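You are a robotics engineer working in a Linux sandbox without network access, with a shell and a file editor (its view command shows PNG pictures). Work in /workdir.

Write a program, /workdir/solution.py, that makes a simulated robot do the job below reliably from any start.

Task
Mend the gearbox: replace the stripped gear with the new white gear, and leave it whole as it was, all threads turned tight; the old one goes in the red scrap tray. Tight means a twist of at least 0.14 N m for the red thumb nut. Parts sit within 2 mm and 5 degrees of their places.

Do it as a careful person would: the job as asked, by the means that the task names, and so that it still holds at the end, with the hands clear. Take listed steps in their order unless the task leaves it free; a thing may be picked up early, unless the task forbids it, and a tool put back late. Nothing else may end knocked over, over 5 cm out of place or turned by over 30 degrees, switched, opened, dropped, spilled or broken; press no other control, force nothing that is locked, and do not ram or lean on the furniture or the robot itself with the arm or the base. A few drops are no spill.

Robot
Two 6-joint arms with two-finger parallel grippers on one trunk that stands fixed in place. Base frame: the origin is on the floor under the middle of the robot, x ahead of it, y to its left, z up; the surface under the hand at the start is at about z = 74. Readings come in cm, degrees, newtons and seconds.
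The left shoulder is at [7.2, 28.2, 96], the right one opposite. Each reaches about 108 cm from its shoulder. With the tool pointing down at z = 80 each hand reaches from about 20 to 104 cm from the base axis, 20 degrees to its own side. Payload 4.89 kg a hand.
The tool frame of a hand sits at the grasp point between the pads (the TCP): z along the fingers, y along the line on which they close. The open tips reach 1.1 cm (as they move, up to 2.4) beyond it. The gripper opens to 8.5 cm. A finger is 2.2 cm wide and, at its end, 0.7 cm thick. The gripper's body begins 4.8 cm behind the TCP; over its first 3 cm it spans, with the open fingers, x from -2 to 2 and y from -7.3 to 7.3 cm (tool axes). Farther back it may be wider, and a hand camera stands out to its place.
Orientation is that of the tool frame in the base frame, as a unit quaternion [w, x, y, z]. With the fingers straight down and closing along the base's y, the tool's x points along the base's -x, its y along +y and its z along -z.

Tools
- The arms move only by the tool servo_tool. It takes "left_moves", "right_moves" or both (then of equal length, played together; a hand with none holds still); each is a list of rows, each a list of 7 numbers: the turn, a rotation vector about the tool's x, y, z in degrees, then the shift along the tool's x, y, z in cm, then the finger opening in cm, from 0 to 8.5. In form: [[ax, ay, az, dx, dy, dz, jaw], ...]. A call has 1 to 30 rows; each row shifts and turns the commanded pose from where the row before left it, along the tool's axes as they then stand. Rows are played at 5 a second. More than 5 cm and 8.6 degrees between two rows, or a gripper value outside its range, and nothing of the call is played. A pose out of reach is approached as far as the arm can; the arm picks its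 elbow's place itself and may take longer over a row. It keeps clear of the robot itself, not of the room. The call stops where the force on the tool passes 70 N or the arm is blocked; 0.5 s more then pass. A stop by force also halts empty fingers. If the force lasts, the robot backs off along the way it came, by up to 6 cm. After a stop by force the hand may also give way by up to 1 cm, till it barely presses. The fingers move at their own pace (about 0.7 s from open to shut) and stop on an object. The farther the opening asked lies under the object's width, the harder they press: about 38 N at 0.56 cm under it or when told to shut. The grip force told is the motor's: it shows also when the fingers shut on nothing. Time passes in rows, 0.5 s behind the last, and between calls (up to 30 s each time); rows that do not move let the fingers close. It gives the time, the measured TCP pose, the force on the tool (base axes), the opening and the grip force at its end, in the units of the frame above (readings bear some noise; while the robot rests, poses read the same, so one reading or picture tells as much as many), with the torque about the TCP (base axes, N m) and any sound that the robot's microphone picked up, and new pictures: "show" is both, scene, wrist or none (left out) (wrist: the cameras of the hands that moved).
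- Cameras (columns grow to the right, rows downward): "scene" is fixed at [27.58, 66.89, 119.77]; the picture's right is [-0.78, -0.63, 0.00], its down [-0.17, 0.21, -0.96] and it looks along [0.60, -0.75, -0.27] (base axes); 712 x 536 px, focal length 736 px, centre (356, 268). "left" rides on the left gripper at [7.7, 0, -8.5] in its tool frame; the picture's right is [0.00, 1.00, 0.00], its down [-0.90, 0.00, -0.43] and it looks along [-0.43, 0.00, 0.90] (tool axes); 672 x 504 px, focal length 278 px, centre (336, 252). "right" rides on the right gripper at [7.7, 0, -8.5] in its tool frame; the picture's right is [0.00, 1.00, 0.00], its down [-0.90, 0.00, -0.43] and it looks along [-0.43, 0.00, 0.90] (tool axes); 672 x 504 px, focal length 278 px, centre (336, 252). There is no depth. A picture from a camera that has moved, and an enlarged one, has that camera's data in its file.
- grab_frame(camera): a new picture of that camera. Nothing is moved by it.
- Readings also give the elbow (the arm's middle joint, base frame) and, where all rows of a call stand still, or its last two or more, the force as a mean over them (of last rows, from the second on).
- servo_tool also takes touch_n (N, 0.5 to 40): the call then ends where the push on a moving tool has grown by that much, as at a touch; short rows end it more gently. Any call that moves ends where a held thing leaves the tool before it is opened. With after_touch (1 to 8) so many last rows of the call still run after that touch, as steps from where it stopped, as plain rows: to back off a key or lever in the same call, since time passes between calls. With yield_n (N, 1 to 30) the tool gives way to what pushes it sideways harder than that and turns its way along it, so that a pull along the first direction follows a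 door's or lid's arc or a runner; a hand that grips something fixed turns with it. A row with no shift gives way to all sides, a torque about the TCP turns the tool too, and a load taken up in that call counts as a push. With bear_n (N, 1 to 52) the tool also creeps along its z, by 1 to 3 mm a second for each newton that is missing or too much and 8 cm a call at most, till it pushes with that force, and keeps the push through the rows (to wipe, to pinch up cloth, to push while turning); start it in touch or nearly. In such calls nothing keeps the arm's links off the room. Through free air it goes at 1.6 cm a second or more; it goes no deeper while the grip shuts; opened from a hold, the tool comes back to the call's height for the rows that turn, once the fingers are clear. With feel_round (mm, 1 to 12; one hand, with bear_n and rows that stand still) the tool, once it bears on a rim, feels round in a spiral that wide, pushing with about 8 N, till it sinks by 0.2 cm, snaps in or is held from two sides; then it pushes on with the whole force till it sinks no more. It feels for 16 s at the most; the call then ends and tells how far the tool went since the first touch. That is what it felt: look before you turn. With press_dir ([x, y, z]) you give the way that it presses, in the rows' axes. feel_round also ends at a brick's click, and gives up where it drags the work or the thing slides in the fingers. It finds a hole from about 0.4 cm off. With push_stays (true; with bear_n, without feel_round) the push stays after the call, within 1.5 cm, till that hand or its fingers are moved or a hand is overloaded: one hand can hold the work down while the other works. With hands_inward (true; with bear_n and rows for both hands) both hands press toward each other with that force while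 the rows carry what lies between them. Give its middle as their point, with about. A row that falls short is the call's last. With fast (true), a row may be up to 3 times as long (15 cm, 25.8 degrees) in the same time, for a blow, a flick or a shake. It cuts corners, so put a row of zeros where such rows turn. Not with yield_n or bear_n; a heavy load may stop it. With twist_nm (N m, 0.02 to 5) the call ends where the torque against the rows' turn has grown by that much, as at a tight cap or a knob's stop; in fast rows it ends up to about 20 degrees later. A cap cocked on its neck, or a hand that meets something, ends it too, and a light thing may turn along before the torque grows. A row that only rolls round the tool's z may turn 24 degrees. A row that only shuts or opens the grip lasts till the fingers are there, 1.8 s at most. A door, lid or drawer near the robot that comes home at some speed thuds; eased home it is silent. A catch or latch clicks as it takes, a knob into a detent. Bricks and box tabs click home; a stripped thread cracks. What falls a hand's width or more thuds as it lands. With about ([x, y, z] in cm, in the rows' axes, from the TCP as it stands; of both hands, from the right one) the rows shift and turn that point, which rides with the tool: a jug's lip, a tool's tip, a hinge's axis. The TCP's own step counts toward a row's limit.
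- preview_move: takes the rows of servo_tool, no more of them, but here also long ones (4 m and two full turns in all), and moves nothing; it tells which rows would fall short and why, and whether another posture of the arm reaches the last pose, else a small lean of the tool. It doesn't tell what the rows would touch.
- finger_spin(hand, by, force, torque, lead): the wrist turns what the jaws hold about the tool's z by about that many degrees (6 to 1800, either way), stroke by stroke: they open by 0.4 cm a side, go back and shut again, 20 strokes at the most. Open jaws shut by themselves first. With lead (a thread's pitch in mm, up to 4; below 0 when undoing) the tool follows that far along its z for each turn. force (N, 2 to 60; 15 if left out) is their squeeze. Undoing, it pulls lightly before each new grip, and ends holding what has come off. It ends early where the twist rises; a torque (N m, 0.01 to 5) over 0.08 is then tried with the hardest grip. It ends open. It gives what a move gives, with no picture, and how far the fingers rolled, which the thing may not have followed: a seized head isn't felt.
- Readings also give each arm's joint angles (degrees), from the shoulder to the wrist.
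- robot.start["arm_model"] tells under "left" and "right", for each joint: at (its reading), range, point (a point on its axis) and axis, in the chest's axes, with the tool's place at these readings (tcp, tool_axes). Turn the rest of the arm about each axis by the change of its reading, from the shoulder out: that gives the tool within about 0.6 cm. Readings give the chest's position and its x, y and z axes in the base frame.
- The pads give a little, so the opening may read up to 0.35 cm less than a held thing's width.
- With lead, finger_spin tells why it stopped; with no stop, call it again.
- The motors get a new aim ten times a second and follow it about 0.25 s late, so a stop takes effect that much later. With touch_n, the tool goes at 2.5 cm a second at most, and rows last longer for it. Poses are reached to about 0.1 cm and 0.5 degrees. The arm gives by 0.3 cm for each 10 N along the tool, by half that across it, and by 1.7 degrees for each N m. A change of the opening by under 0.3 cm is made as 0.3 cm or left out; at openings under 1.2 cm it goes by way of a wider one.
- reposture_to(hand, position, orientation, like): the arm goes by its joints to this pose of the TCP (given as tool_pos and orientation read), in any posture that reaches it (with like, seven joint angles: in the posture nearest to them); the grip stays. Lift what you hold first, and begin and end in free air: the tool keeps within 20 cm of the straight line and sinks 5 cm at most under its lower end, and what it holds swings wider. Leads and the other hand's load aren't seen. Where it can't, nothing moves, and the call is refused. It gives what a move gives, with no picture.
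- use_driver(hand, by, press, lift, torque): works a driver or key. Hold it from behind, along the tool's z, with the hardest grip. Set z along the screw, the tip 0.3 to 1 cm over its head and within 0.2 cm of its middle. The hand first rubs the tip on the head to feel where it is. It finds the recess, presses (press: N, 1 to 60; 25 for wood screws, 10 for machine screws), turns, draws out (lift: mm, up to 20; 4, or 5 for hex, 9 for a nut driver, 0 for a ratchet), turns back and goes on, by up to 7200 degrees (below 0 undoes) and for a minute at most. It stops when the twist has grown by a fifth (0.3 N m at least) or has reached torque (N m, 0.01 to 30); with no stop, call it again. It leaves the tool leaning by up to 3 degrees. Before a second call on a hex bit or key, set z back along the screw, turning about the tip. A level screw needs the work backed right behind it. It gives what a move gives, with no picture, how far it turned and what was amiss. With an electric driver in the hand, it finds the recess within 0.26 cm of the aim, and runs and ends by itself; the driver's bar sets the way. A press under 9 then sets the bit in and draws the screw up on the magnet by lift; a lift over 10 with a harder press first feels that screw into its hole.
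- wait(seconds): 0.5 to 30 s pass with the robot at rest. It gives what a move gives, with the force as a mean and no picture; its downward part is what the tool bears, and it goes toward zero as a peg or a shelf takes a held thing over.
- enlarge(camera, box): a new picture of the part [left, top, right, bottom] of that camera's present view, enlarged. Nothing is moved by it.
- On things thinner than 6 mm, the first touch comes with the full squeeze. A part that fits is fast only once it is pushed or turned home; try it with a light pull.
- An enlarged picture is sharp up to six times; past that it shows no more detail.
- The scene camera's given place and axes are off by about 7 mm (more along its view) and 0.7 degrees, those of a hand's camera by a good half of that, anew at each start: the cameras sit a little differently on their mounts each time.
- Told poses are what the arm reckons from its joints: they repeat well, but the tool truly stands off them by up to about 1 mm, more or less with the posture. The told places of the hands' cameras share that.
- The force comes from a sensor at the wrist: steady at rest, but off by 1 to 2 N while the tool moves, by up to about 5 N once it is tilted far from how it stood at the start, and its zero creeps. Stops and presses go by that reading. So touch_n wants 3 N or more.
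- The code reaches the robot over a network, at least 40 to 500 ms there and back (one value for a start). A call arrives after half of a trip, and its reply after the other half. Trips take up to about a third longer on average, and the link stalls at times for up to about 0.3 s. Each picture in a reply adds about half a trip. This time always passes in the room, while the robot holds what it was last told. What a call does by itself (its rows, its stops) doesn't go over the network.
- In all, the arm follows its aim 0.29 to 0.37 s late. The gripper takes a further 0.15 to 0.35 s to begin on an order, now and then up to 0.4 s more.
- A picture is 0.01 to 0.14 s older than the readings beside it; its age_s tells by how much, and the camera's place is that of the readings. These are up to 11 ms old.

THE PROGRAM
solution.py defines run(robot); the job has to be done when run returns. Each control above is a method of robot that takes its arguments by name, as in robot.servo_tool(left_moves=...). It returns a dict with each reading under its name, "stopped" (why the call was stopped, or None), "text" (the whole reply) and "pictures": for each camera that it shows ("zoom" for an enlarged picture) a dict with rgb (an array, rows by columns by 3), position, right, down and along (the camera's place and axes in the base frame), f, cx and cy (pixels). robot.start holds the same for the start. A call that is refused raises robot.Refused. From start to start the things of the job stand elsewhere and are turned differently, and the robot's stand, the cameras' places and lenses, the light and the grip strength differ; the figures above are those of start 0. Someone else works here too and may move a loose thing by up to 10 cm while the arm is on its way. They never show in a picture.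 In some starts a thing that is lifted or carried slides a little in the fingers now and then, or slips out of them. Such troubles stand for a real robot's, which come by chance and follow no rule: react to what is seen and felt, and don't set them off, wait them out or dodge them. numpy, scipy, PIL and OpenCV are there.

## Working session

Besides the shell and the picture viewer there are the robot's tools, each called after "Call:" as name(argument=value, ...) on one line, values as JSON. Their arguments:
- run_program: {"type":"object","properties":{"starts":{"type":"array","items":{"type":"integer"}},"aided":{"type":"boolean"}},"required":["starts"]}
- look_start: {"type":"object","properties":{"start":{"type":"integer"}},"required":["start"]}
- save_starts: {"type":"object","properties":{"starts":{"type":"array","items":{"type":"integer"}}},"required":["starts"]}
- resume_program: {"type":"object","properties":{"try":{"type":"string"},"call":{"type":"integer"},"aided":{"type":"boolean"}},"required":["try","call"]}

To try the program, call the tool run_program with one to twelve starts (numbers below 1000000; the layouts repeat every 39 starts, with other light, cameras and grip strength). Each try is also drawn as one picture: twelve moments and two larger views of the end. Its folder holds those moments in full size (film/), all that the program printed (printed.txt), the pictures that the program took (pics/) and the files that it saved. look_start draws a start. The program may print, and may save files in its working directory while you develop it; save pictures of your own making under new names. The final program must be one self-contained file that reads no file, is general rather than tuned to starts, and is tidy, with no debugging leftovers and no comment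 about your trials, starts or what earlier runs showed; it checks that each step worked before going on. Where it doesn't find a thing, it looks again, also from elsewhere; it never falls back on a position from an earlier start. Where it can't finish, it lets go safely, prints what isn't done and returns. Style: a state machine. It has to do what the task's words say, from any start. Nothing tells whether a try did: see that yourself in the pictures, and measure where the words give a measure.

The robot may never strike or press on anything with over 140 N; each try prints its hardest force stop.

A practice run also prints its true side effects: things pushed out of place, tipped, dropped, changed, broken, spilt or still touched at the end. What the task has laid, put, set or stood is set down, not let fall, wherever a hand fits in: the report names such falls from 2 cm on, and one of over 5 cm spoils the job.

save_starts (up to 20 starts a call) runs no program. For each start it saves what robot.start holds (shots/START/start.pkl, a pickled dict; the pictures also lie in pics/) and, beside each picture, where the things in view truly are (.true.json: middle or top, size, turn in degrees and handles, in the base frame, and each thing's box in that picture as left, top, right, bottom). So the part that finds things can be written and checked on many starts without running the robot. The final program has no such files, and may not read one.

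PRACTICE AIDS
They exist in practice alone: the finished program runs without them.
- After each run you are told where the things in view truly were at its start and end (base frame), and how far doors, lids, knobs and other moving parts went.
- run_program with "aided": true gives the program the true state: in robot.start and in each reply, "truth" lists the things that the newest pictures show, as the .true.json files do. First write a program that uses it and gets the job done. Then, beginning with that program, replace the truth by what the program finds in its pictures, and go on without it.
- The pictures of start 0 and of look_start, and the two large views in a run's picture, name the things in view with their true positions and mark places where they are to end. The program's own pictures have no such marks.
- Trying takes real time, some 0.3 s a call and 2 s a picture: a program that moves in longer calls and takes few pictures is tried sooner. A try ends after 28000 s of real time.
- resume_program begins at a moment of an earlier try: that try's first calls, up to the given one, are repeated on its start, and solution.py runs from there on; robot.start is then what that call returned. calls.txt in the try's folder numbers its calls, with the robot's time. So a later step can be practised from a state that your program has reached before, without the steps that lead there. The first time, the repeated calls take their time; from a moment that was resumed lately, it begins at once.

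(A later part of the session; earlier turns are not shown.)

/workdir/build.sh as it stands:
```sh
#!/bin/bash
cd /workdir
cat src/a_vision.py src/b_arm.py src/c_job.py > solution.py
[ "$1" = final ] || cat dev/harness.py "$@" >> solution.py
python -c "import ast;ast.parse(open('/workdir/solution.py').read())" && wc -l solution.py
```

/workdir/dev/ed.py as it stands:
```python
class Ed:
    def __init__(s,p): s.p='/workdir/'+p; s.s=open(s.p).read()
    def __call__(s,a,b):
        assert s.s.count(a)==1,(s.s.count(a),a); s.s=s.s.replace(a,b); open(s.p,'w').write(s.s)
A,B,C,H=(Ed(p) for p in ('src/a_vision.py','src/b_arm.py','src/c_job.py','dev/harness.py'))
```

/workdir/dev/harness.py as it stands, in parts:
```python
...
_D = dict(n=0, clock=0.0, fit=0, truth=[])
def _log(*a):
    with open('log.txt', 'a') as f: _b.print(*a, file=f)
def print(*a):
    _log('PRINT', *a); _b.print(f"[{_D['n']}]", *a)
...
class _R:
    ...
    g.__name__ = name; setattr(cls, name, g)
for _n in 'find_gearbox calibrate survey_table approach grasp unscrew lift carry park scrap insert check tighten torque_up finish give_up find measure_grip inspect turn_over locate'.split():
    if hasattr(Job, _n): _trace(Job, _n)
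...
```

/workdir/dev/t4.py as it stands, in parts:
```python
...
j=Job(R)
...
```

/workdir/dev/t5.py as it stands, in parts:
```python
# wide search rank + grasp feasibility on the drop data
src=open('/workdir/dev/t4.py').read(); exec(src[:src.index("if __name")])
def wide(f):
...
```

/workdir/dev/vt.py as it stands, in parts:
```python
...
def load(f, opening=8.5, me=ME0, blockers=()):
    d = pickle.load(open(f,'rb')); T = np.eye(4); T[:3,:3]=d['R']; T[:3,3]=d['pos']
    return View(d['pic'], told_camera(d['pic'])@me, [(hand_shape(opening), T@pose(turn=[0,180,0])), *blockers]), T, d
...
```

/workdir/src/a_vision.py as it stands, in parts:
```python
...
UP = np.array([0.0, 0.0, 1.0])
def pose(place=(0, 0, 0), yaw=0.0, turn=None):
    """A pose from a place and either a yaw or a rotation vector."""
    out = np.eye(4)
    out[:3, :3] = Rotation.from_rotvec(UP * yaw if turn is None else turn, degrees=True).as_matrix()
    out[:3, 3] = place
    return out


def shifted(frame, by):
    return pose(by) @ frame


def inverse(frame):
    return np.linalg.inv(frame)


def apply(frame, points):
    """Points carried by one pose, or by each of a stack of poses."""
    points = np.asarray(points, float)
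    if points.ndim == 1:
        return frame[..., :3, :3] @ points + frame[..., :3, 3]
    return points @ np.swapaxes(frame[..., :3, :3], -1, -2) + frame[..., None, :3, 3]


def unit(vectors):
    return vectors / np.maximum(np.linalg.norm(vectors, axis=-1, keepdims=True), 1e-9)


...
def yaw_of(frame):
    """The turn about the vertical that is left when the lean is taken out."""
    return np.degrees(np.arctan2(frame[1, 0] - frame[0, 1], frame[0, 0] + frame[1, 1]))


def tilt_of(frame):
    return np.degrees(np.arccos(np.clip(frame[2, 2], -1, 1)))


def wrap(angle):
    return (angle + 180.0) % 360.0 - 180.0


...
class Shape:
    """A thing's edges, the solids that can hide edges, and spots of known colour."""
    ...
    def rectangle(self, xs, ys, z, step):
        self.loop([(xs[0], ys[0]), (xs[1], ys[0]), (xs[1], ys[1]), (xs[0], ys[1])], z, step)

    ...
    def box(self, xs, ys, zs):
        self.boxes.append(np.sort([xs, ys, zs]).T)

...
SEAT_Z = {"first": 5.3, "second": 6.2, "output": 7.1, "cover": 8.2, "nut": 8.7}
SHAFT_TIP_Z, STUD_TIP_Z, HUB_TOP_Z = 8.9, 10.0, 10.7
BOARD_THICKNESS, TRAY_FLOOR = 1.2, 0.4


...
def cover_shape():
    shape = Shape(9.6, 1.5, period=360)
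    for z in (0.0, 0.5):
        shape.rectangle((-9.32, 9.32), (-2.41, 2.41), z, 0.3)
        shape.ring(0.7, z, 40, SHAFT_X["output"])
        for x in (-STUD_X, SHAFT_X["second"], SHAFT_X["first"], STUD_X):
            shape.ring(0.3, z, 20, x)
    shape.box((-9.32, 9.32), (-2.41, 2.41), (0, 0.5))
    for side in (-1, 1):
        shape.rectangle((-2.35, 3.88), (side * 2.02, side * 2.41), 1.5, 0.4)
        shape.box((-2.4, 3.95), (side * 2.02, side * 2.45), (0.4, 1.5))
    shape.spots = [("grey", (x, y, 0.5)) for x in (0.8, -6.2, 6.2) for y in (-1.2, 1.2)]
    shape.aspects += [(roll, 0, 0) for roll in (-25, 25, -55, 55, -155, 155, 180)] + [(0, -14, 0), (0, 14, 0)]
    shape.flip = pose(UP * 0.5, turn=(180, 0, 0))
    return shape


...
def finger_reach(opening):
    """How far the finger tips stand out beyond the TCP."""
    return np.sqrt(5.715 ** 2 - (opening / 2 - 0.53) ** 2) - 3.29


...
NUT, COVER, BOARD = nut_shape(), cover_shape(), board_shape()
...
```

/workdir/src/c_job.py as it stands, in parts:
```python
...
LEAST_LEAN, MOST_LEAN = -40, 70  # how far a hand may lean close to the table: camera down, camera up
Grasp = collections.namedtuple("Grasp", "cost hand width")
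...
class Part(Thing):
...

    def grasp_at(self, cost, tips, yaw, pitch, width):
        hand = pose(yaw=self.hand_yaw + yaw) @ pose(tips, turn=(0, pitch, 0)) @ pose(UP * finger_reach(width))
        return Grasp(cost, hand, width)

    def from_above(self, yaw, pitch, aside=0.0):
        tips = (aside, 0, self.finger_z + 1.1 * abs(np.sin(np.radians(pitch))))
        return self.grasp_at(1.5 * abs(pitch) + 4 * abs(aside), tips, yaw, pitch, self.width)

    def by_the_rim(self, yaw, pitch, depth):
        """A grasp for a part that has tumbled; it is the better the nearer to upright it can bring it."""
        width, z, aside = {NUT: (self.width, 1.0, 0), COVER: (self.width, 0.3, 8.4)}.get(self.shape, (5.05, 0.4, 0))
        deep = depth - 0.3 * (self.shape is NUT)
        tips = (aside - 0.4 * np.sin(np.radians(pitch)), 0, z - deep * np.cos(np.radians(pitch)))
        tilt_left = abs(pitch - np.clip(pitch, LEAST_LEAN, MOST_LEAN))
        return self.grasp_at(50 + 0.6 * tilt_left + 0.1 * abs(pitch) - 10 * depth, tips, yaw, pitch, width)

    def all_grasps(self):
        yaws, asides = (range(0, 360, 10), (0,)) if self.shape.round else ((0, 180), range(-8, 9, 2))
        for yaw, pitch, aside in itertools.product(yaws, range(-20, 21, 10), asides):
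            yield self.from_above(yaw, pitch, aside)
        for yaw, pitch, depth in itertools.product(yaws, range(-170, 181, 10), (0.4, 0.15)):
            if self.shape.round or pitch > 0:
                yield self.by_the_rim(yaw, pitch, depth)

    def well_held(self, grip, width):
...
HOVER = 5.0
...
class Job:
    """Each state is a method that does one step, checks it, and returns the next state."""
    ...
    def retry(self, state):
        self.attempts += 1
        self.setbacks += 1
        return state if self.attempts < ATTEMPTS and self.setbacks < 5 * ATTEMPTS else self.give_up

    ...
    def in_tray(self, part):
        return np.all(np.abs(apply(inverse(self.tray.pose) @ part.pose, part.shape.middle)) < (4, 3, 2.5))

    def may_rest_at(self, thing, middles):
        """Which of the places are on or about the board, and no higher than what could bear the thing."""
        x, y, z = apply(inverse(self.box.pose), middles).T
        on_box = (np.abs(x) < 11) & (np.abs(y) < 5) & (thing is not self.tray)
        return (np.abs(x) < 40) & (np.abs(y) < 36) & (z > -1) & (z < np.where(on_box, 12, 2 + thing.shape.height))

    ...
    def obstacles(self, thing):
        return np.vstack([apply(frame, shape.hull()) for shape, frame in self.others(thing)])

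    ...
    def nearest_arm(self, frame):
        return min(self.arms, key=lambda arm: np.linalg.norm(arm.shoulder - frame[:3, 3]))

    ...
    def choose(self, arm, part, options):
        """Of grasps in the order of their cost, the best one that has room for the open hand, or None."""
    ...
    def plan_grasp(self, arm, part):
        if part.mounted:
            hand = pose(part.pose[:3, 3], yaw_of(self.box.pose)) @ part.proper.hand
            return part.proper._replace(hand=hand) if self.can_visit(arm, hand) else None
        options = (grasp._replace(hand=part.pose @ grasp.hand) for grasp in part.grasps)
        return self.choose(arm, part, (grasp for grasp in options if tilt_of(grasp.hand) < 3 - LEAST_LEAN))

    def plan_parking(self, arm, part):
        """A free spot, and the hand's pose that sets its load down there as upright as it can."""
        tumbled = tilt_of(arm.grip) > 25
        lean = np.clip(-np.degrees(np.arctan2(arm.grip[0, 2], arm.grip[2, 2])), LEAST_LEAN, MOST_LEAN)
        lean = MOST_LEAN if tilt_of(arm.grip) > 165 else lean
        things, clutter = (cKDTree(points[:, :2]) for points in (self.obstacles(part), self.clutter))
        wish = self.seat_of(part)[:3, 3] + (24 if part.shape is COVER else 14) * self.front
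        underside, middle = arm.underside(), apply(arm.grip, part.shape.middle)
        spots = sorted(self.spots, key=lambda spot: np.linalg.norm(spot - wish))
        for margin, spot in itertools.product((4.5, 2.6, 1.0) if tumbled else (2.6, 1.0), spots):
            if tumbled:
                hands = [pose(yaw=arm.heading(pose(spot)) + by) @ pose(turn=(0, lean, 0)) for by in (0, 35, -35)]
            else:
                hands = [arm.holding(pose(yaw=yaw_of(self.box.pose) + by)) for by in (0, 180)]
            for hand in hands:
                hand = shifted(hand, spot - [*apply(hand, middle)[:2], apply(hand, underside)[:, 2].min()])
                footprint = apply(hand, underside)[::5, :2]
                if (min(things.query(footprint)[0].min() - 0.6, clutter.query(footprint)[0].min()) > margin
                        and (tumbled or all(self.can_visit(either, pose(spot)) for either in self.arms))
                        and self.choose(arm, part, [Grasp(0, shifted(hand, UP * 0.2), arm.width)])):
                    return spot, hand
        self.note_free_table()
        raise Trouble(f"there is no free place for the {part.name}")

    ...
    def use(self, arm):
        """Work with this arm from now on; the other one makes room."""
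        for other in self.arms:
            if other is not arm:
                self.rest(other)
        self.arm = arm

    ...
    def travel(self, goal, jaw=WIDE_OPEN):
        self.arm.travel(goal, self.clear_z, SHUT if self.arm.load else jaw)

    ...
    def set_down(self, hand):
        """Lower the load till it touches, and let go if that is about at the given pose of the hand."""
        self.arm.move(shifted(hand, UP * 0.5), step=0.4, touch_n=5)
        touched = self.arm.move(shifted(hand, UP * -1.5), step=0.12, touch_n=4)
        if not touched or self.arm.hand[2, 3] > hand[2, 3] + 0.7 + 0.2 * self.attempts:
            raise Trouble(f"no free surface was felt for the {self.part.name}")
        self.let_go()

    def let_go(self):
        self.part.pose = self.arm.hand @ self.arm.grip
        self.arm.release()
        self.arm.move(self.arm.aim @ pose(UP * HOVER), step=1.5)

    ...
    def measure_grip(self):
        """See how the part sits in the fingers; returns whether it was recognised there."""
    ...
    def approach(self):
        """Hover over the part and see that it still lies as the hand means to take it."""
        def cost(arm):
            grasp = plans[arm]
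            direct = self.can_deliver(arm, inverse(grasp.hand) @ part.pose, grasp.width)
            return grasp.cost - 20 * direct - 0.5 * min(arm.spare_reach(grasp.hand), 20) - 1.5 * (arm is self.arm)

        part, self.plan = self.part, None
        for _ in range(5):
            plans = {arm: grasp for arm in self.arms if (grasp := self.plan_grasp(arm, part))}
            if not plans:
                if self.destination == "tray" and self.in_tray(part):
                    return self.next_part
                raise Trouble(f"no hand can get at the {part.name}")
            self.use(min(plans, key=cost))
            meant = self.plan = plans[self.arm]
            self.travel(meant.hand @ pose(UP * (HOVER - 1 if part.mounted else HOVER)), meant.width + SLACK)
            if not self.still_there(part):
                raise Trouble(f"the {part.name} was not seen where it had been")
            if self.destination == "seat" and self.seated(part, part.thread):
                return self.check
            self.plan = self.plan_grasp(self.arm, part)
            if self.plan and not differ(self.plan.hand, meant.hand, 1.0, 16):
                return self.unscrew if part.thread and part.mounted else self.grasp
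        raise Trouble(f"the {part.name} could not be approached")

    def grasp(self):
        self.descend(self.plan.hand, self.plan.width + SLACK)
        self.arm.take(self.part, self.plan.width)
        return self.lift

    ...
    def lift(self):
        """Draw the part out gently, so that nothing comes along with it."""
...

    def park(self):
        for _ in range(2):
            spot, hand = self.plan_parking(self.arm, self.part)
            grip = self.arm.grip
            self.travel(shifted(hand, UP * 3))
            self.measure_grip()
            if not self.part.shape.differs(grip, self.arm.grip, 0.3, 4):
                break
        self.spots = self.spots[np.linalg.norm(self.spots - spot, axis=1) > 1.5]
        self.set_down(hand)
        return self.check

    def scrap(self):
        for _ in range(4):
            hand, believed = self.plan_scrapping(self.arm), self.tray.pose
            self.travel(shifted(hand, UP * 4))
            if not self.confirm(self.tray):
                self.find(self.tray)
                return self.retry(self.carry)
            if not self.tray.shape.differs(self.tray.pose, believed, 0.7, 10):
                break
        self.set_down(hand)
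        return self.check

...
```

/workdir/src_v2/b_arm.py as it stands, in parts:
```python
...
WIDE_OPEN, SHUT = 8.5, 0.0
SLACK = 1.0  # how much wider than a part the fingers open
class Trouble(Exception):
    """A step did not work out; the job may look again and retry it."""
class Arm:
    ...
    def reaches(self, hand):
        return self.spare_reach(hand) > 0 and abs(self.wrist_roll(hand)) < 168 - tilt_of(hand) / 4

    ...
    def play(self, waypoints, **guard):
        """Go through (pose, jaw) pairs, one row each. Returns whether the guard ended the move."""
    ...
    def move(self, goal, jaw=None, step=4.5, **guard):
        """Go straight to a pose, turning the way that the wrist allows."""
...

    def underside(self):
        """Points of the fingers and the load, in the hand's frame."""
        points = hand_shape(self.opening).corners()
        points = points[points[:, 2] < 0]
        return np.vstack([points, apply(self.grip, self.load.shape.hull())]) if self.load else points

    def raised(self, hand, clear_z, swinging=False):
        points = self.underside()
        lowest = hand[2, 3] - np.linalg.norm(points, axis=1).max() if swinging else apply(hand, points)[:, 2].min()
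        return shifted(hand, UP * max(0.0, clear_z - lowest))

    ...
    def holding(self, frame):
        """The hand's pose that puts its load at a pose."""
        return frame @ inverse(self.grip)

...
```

View /tmp/a.jpg

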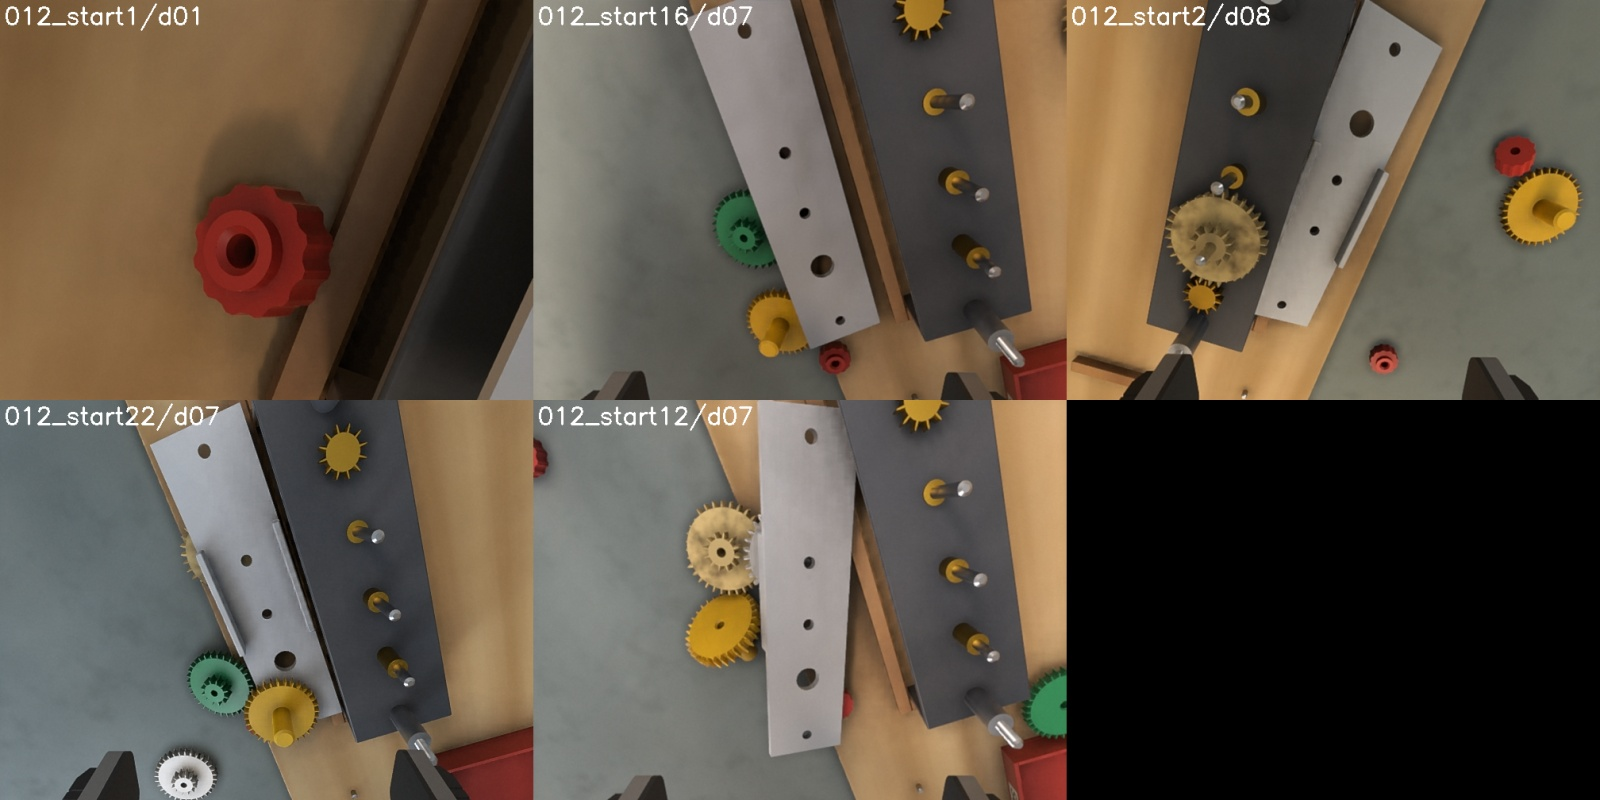

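```bash
cd /workdir && python - <<'EOF'
exec(open('/workdir/dev/ed.py').read())
A("for roll in (-25, 25, -55, 55, -155, 155, 180)] + [(0, -14, 0), (0, 14, 0)]","for roll in (-25, 25, -55, 55, -90, 90, -125, 125, -155, 155, 180)]\n    shape.aspects += [(0, -14, 0), (0, 14, 0)]")
A('''def wrap(angle):''','''def pitch_of(frame):
    """How far its z axis leans towards x."""
    return np.degrees(np.arctan2(frame[0, 2], frame[2, 2]))


def wrap(angle):''')
B('''    def underside(self):
        """Points of the fingers and the load, in the hand's frame."""''','''    def underside(self, grip):
        """Points of the fingers and of the load in such a grip, in the hand's frame."""''')
B("apply(self.grip, self.load.shape.hull())","apply(grip, self.load.shape.hull())")
B("points = self.underside()","points = self.underside(self.grip)")
C("np.where(on_box, 12, 2 + thing.shape.height)","np.where(on_box, 12, 3 + thing.shape.height)")
C('''    def grasp_at(self, cost, tips, yaw, pitch, width):
        hand = pose(yaw=self.hand_yaw + yaw) @ pose(tips, turn=(0, pitch, 0)) @ pose(UP * finger_reach(width))
        return Grasp(cost, hand, width)
''','''    def grasp_at(self, cost, tips, yaw, pitch, width, askew=0.0):
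        hand = pose(yaw=self.hand_yaw + yaw) @ pose(tips, turn=(0, pitch, 0)) @ pose((askew, 0, finger_reach(width)))
        return Grasp(cost + 20 * abs(askew), hand, width)
''')
C('''        return self.grasp_at(1.5 * abs(pitch) + 4 * abs(aside), tips, yaw, pitch, self.width)

    def by_the_rim(self, yaw, pitch, depth):''','''        return self.grasp_at(1.5 * abs(pitch) + 11 * np.sqrt(abs(aside)), tips, yaw, pitch, self.width)

    def by_the_rim(self, yaw, pitch, depth=0.4, askew=0.0):''')
C("- 10 * depth, tips, yaw, pitch, width)","- 10 * depth, tips, yaw, pitch, width, askew)")
C("(range(0, 360, 10), (0,)) if self.shape.round","(range(0, 360, 10), (0, -0.5, 0.5)) if self.shape.round")
C('''        for yaw, pitch, depth in itertools.product(yaws, range(-170, 181, 10), (0.4, 0.15)):
            if self.shape.round or pitch > 0:
                yield self.by_the_rim(yaw, pitch, depth)
''','''        for yaw, pitch in itertools.product(yaws, range(-170 if self.shape.round else 10, 181, 10)):
            for depth, askew in ((0.4, 0), (0.15, 0), (0.3, -0.6), (0.3, 0.6)):
                yield self.by_the_rim(yaw, pitch, depth, askew)
''')
C('''    def plan_parking(self, arm, part):
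        """A free spot, and the hand's pose that sets its load down there as upright as it can."""
        tumbled = tilt_of(arm.grip) > 25
        lean = np.clip(-np.degrees(np.arctan2(arm.grip[0, 2], arm.grip[2, 2])), LEAST_LEAN, MOST_LEAN)
        lean = MOST_LEAN if tilt_of(arm.grip) > 165 else lean
''','''    def plan_parking(self, arm, part, grip):
        """A free spot, and the hand's pose that sets a part in such a grip down there as upright as it can."""
        tumbled = tilt_of(arm.grip) > 25
        lean = MOST_LEAN if tilt_of(grip) > 165 else np.clip(-pitch_of(grip), LEAST_LEAN, MOST_LEAN)
''')
C("underside, middle = arm.underside(), apply(arm.grip, part.shape.middle)","underside, middle = arm.underside(grip), apply(grip, part.shape.middle)")
C('''            spot, hand = self.plan_parking(self.arm, self.part)
            grip = self.arm.grip
''','''            grip = self.arm.grip
            spot, hand = self.plan_parking(self.arm, self.part, grip)
''')
C('''    def park(self):
''','''    def park(self):
        if self.part.shape is COVER and tilt_of(self.arm.grip) > MOST_LEAN:
            return self.turn_over
''')
C('''    def scrap(self):
''','''    def turn_over(self):
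        """Stand the cover on its far end and lower it flat, while it pivots between the fingers."""
        arm, cover = self.arm, self.part
        end = np.sign(inverse(arm.grip)[0, 3])
        yaw, hinge = 90 - 90 * end, pose((-end * COVER_HALF_LENGTH, 0, 0))
        flat_grip = inverse(cover.by_the_rim(yaw, 0).hand)
        flat = self.plan_parking(arm, cover, flat_grip)[1] @ flat_grip
        shares = np.linspace(1, 0, 50)
        tilts, leans = shares * (-pitch_of(arm.grip) % 360 - MOST_LEAN), np.minimum(1.6 * shares, 1) * MOST_LEAN
        arc = [flat @ hinge @ pose(turn=(0, -end * tilt, 0)) @ inverse(hinge) @ cover.by_the_rim(yaw, tilt + lean).hand
               for tilt, lean in zip(tilts, leans)]
        self.travel(shifted(arc[0], UP * 2))
        if not arm.move(shifted(arc[0], UP * -2), step=0.15, touch_n=5):
            raise Trouble("the cover's end did not meet the table")
        off = (arm.aim - arc[0])[:3, 3]
        arm.play([(shifted(hand, share * off + (1 - share) * 0.5 * UP), SHUT) for hand, share in zip(arc, shares)])
        arm.grip = flat_grip
        self.set_down(arc[-1])
        return self.check

    def scrap(self):
''')
A("SHAFT_TIP_Z, STUD_TIP_Z, HUB_TOP_Z = 8.9, 10.0, 10.7\n","SHAFT_TIP_Z, STUD_TIP_Z, HUB_TOP_Z = 8.9, 10.0, 10.7\nCOVER_HALF_LENGTH = 9.32\n")
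A('''    shape = Shape(9.6, 1.5, period=360)
    for z in (0.0, 0.5):
        shape.rectangle((-9.32, 9.32), (-2.41, 2.41), z, 0.3)''','''    shape, xs, ys = Shape(9.6, 1.5, period=360), (-COVER_HALF_LENGTH, COVER_HALF_LENGTH), (-2.41, 2.41)
    for z in (0.0, 0.5):
        shape.rectangle(xs, ys, z, 0.3)''')
A("shape.box((-9.32, 9.32), (-2.41, 2.41), (0, 0.5))","shape.box(xs, ys, (0, 0.5))")
C('''                if self.destination == "tray" and self.in_tray(part):
                    return self.next_part
                raise Trouble(f"no hand can get at the {part.name}")
''','''                return self.next_part if self.destination == "tray" and self.in_tray(part) else self.drag
''')
C('''    def grasp(self):
''','''    def drag(self):
        """Press the shut fingers on a part that is hemmed in, and draw it away from what is around it."""
        part, arm = self.part, self.nearest_arm(self.part.pose)
        middle, hull = apply(part.pose, part.shape.middle), apply(part.pose, part.shape.hull())
        away = (middle - self.obstacles(part)) * [1, 1, 0]
        away = unit((away / np.linalg.norm(away, axis=1, keepdims=True) ** 4).sum(0))
        place = [*(middle + 0.35 * min(part.shape.radius, 2.4) * away)[:2], hull[:, 2].max() + finger_reach(SHUT)]
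        plan = self.choose(arm, part, [Grasp(0, pose(place, yaw), SHUT) for yaw in range(0, 360, 15)])
        if part.mounted or not plan:
            raise Trouble(f"no hand can get at the {part.name}")
        self.use(arm)
        self.travel(shifted(plan.hand, UP), SHUT)
        if arm.move(shifted(plan.hand, UP * -3), step=0.2, touch_n=5):
            arm.play([(shifted(arm.aim, by * away), SHUT) for by in np.linspace(0, 3, 20)], bear_n=6)
            part.pose = shifted(part.pose, 3 * away)
        arm.move(arm.aim @ pose(UP * HOVER), step=1.5)
        return self.retry(self.locate)

    def grasp(self):
''')
H("turn_over locate'","turn_over locate drag'")
open('/workdir/dev/scen.py','w').write('''

# ======== practice only: stage awkward landings and let the job sort them out
import os as _os
class Scen(Job):
    rng = np.random.default_rng(int.from_bytes(_os.urandom(4), 'big')); todo = None; stage = None
    def next_part(s):
        if s.todo is None: s.todo = {0: ['near'], 1: ['flip'], 2: ['flip', 'near'], 3: ['near'], 4: ['near', 'flip']}[s.parts.index(s.part)]
        else: print('solved after', s.attempts)
        s.attempts, s.failed_hands, s.setbacks = 0, [], 0
        if s.todo:
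            s.stage = s.todo.pop(0); print('STAGE', s.stage, s.part.name[:9])
            return s.flip if s.stage == 'flip' else s.approach
        s.todo = None
        return Job.next_part(s) if s.parts.index(s.part) < 4 else None
    def give_up(s):
        print('GAVE UP'); s.todo = []
        return s.next_part
    def flip(s):
        part = s.part; s.stage = None
        part.pose = part.pose @ part.shape.flip
        arm = min((a for a in s.arms if s.plan_grasp(a, part)), key=lambda a: s.plan_grasp(a, part).cost); s.use(arm); s.plan = s.plan_grasp(arm, part)
        s.travel(s.plan.hand @ pose(UP * HOVER), s.plan.width + SLACK); s.grasp(); s.lift()
        s.measure_grip = lambda: True
        try:
            if s.park() == s.turn_over: s.turn_over()
        finally: del s.measure_grip
        return s.check
    def carry(s):
        if s.stage != 'near': return Job.carry(s)
        part, arm = s.part, s.arm; s.stage = None; s.measure_grip()
        out = 2.95 + {COVER: 2.5, NUT: 1.5}.get(part.shape, 2.6)
        side = 1 if part.shape is COVER else s.rng.choice([1, -1])
        at = s.box.pose[:3, 3] + side * out * s.front + s.rng.uniform(-1, 1) * (2 if part.shape is COVER else 7) * s.box.pose[:3, 0]
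        for z in np.arange(1.2, 12, 0.5):
            g = s.choose(arm, part, [Grasp(0, arm.holding(pose(at + UP * z, yaw_of(s.box.pose) + y)), arm.width) for y in ((0, 180) if part.shape is COVER else (90, -90))])
            if g: break
        s.travel(g.hand); s.let_go()
        return s.locate
def run(robot):
    t0 = _time.time()
    try: Scen(_R(robot)).run()
    except Exception: _log(_tb.format_exc()); _b.print(_tb.format_exc()[-600:])
    _b.print('calls', _D['n'], 'sim', _D['clock'], 'real', round(_time.time() - t0))
''')
EOF
cat > /tmp/q.py <<'EOF'
src=open('/workdir/dev/t4.py').read(); t0=__import__('time').time(); exec(src[:src.index("if __name")]); print('init',time.time()-t0)
d=pickle.load(open('/workdir/runs/014_start51/'+[f for f in sorted(__import__('os').listdir('/workdir/runs/014_start51')) if 'insert' in f][3],'rb'))
things=[j.box,j.tray,*j.parts]
for o,x in zip(things+j.arms+[j],d['things']+d['arms']+[d['job']]): vars(o).update(x)
j.agenda=[(things[i],x) for i,x in d['agenda']]; print(j.part.name)
for arm in j.arms:
  for yaw in (0,180):
    j.arm=arm; arm.load=j.part; arm.width=arm.opening=4.85; arm.grip=inverse(j.part.by_the_rim(yaw,140).hand); g=arm.grip
    j.travel=lambda h: print('travel',h[:3,3],yaw_of(h),tilt_of(h),'low',apply(h@g,COVER.hull())[:,2].min(),arm.reaches(h))
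    def mv(h,**k): arm.aim=shifted(h,2*UP); return True
    arm.move=mv; arm.play=lambda w: print(np.array([[*h[:3,3],tilt_of(h)] for h,_ in w[::12]]).round(1).tolist()); j.set_down=lambda h: print('down',(h@arm.grip)[:3,3],tilt_of(h@arm.grip))
    t0=time.time(); j.turn_over(); print(time.time()-t0); arm.load=None
EOF
python /tmp/q.py; python dev/t5.py plan; grep "none | none" /tmp/t5.txt; ./build.sh dev/scen.py
```

```text
init 1.851586103439331
cover
travel [48.8  -1.91 93.52] 66.01222852423844 70.0 low 76.1813281990168 True
[[48.8, -1.9, 91.5, 70.0], [50.7, 2.4, 89.2, 70.0], [52.2, 5.6, 85.9, 57.1], [52.9, 7.4, 82.0, 29.7], [53.0, 7.6, 77.1, 2.3]]
down [49.59 -0.14 74.18] 0.0
0.04932141304016113
travel [48.77 -2.9  93.52] 65.1685933760581 70.0 low 76.1813281990168 True
[[48.8, -2.9, 91.5, 70.0], [50.7, 1.3, 89.2, 70.0], [52.2, 4.6, 85.9, 57.1], [53.0, 6.3, 82.0, 29.7], [53.1, 6.5, 77.1, 2.3]]
down [49.59 -1.14 74.18] 0.0
0.030203580856323242
travel [46.94  0.88 93.52] -31.812017198847162 70.0 low 76.1813281990168 True
[[46.9, 0.9, 91.5, 70.0], [50.9, -1.6, 89.2, 70.0], [54.0, -3.5, 85.9, 57.1], [55.6, -4.5, 82.0, 29.7], [55.8, -4.6, 77.1, 2.3]]
down [48.59 -0.14 74.18] 0.0
0.09366273880004883
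travel [46.94  0.88 93.52] -31.81201719884715 70.0 low 76.1813281990168 True
[[46.9, 0.9, 91.5, 70.0], [50.9, -1.6, 89.2, 70.0], [54.0, -3.5, 85.9, 57.1], [55.6, -4.5, 82.0, 29.7], [55.8, -4.6, 77.1, 2.3]]
down [48.59 -0.14 74.18] 0.0
0.09935808181762695
012_start16/d07 cover [-0.   7.1  1.3] t170 none | none 0s
012_start2/d08 cover [-0.8  4.9  1.5] t14 none | none 1s
012_start22/d07 cover [0.3 5.6 2.3] t5 none | none 1s
1719 solution.py
```

```bash
cd /workdir && ls && wc -l src/*.py solution.py && cat dev/scen.py && ls runs | tail -20
```

```text
build.sh
dev
lay.py
pics
runs
shots
solution.py
src
src_v1
src_v2
start0
   634 src/a_vision.py
   214 src/b_arm.py
   753 src/c_job.py
  1719 solution.py
  3320 total


# ======== practice only: stage awkward landings and let the job sort them out
import os as _os
class Scen(Job):
    rng = np.random.default_rng(int.from_bytes(_os.urandom(4), 'big')); todo = None; stage = None
    def next_part(s):
        if s.todo is None: s.todo = {0: ['near'], 1: ['flip'], 2: ['flip', 'near'], 3: ['near'], 4: ['near', 'flip']}[s.parts.index(s.part)]
        else: print('solved after', s.attempts)
        s.attempts, s.failed_hands, s.setbacks = 0, [], 0
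        if s.todo:
            s.stage = s.todo.pop(0); print('STAGE', s.stage, s.part.name[:9])
            return s.flip if s.stage == 'flip' else s.approach
        s.todo = None
        return Job.next_part(s) if s.parts.index(s.part) < 4 else None
    def give_up(s):
        print('GAVE UP'); s.todo = []
        return s.next_part
    def flip(s):
        part = s.part; s.stage = None
        part.pose = part.pose @ part.shape.flip
        arm = min((a for a in s.arms if s.plan_grasp(a, part)), key=lambda a: s.plan_grasp(a, part).cost); s.use(arm); s.plan = s.plan_grasp(arm, part)
        s.travel(s.plan.hand @ pose(UP * HOVER), s.plan.width + SLACK); s.grasp(); s.lift()
        s.measure_grip = lambda: True
        try:
            if s.park() == s.turn_over: s.turn_over()
        finally: del s.measure_grip
        return s.check
    def carry(s):
        if s.stage != 'near': return Job.carry(s)
        part, arm = s.part, s.arm; s.stage = None; s.measure_grip()
        out = 2.95 + {COVER: 2.5, NUT: 1.5}.get(part.shape, 2.6)
        side = 1 if part.shape is COVER else s.rng.choice([1, -1])
        at = s.box.pose[:3, 3] + side * out * s.front + s.rng.uniform(-1, 1) * (2 if part.shape is COVER else 7) * s.box.pose[:3, 0]
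        for z in np.arange(1.2, 12, 0.5):
            g = s.choose(arm, part, [Grasp(0, arm.holding(pose(at + UP * z, yaw_of(s.box.pose) + y)), arm.width) for y in ((0, 180) if part.shape is COVER else (90, -90))])
            if g: break
        s.travel(g.hand); s.let_go()
        return s.locate
def run(robot):
    t0 = _time.time()
    try: Scen(_R(robot)).run()
    except Exception: _log(_tb.format_exc()); _b.print(_tb.format_exc()[-600:])
    _b.print('calls', _D['n'], 'sim', _D['clock'], 'real', round(_time.time() - t0))
013_start21
013_start22
013_start24
013_start5
013_start6
013_start7
013_start8
013_start9
014_start40
014_start41
014_start42
014_start43
014_start46
014_start49
014_start50
014_start51
014_start53
014_start54
014_start58
014_start59
```

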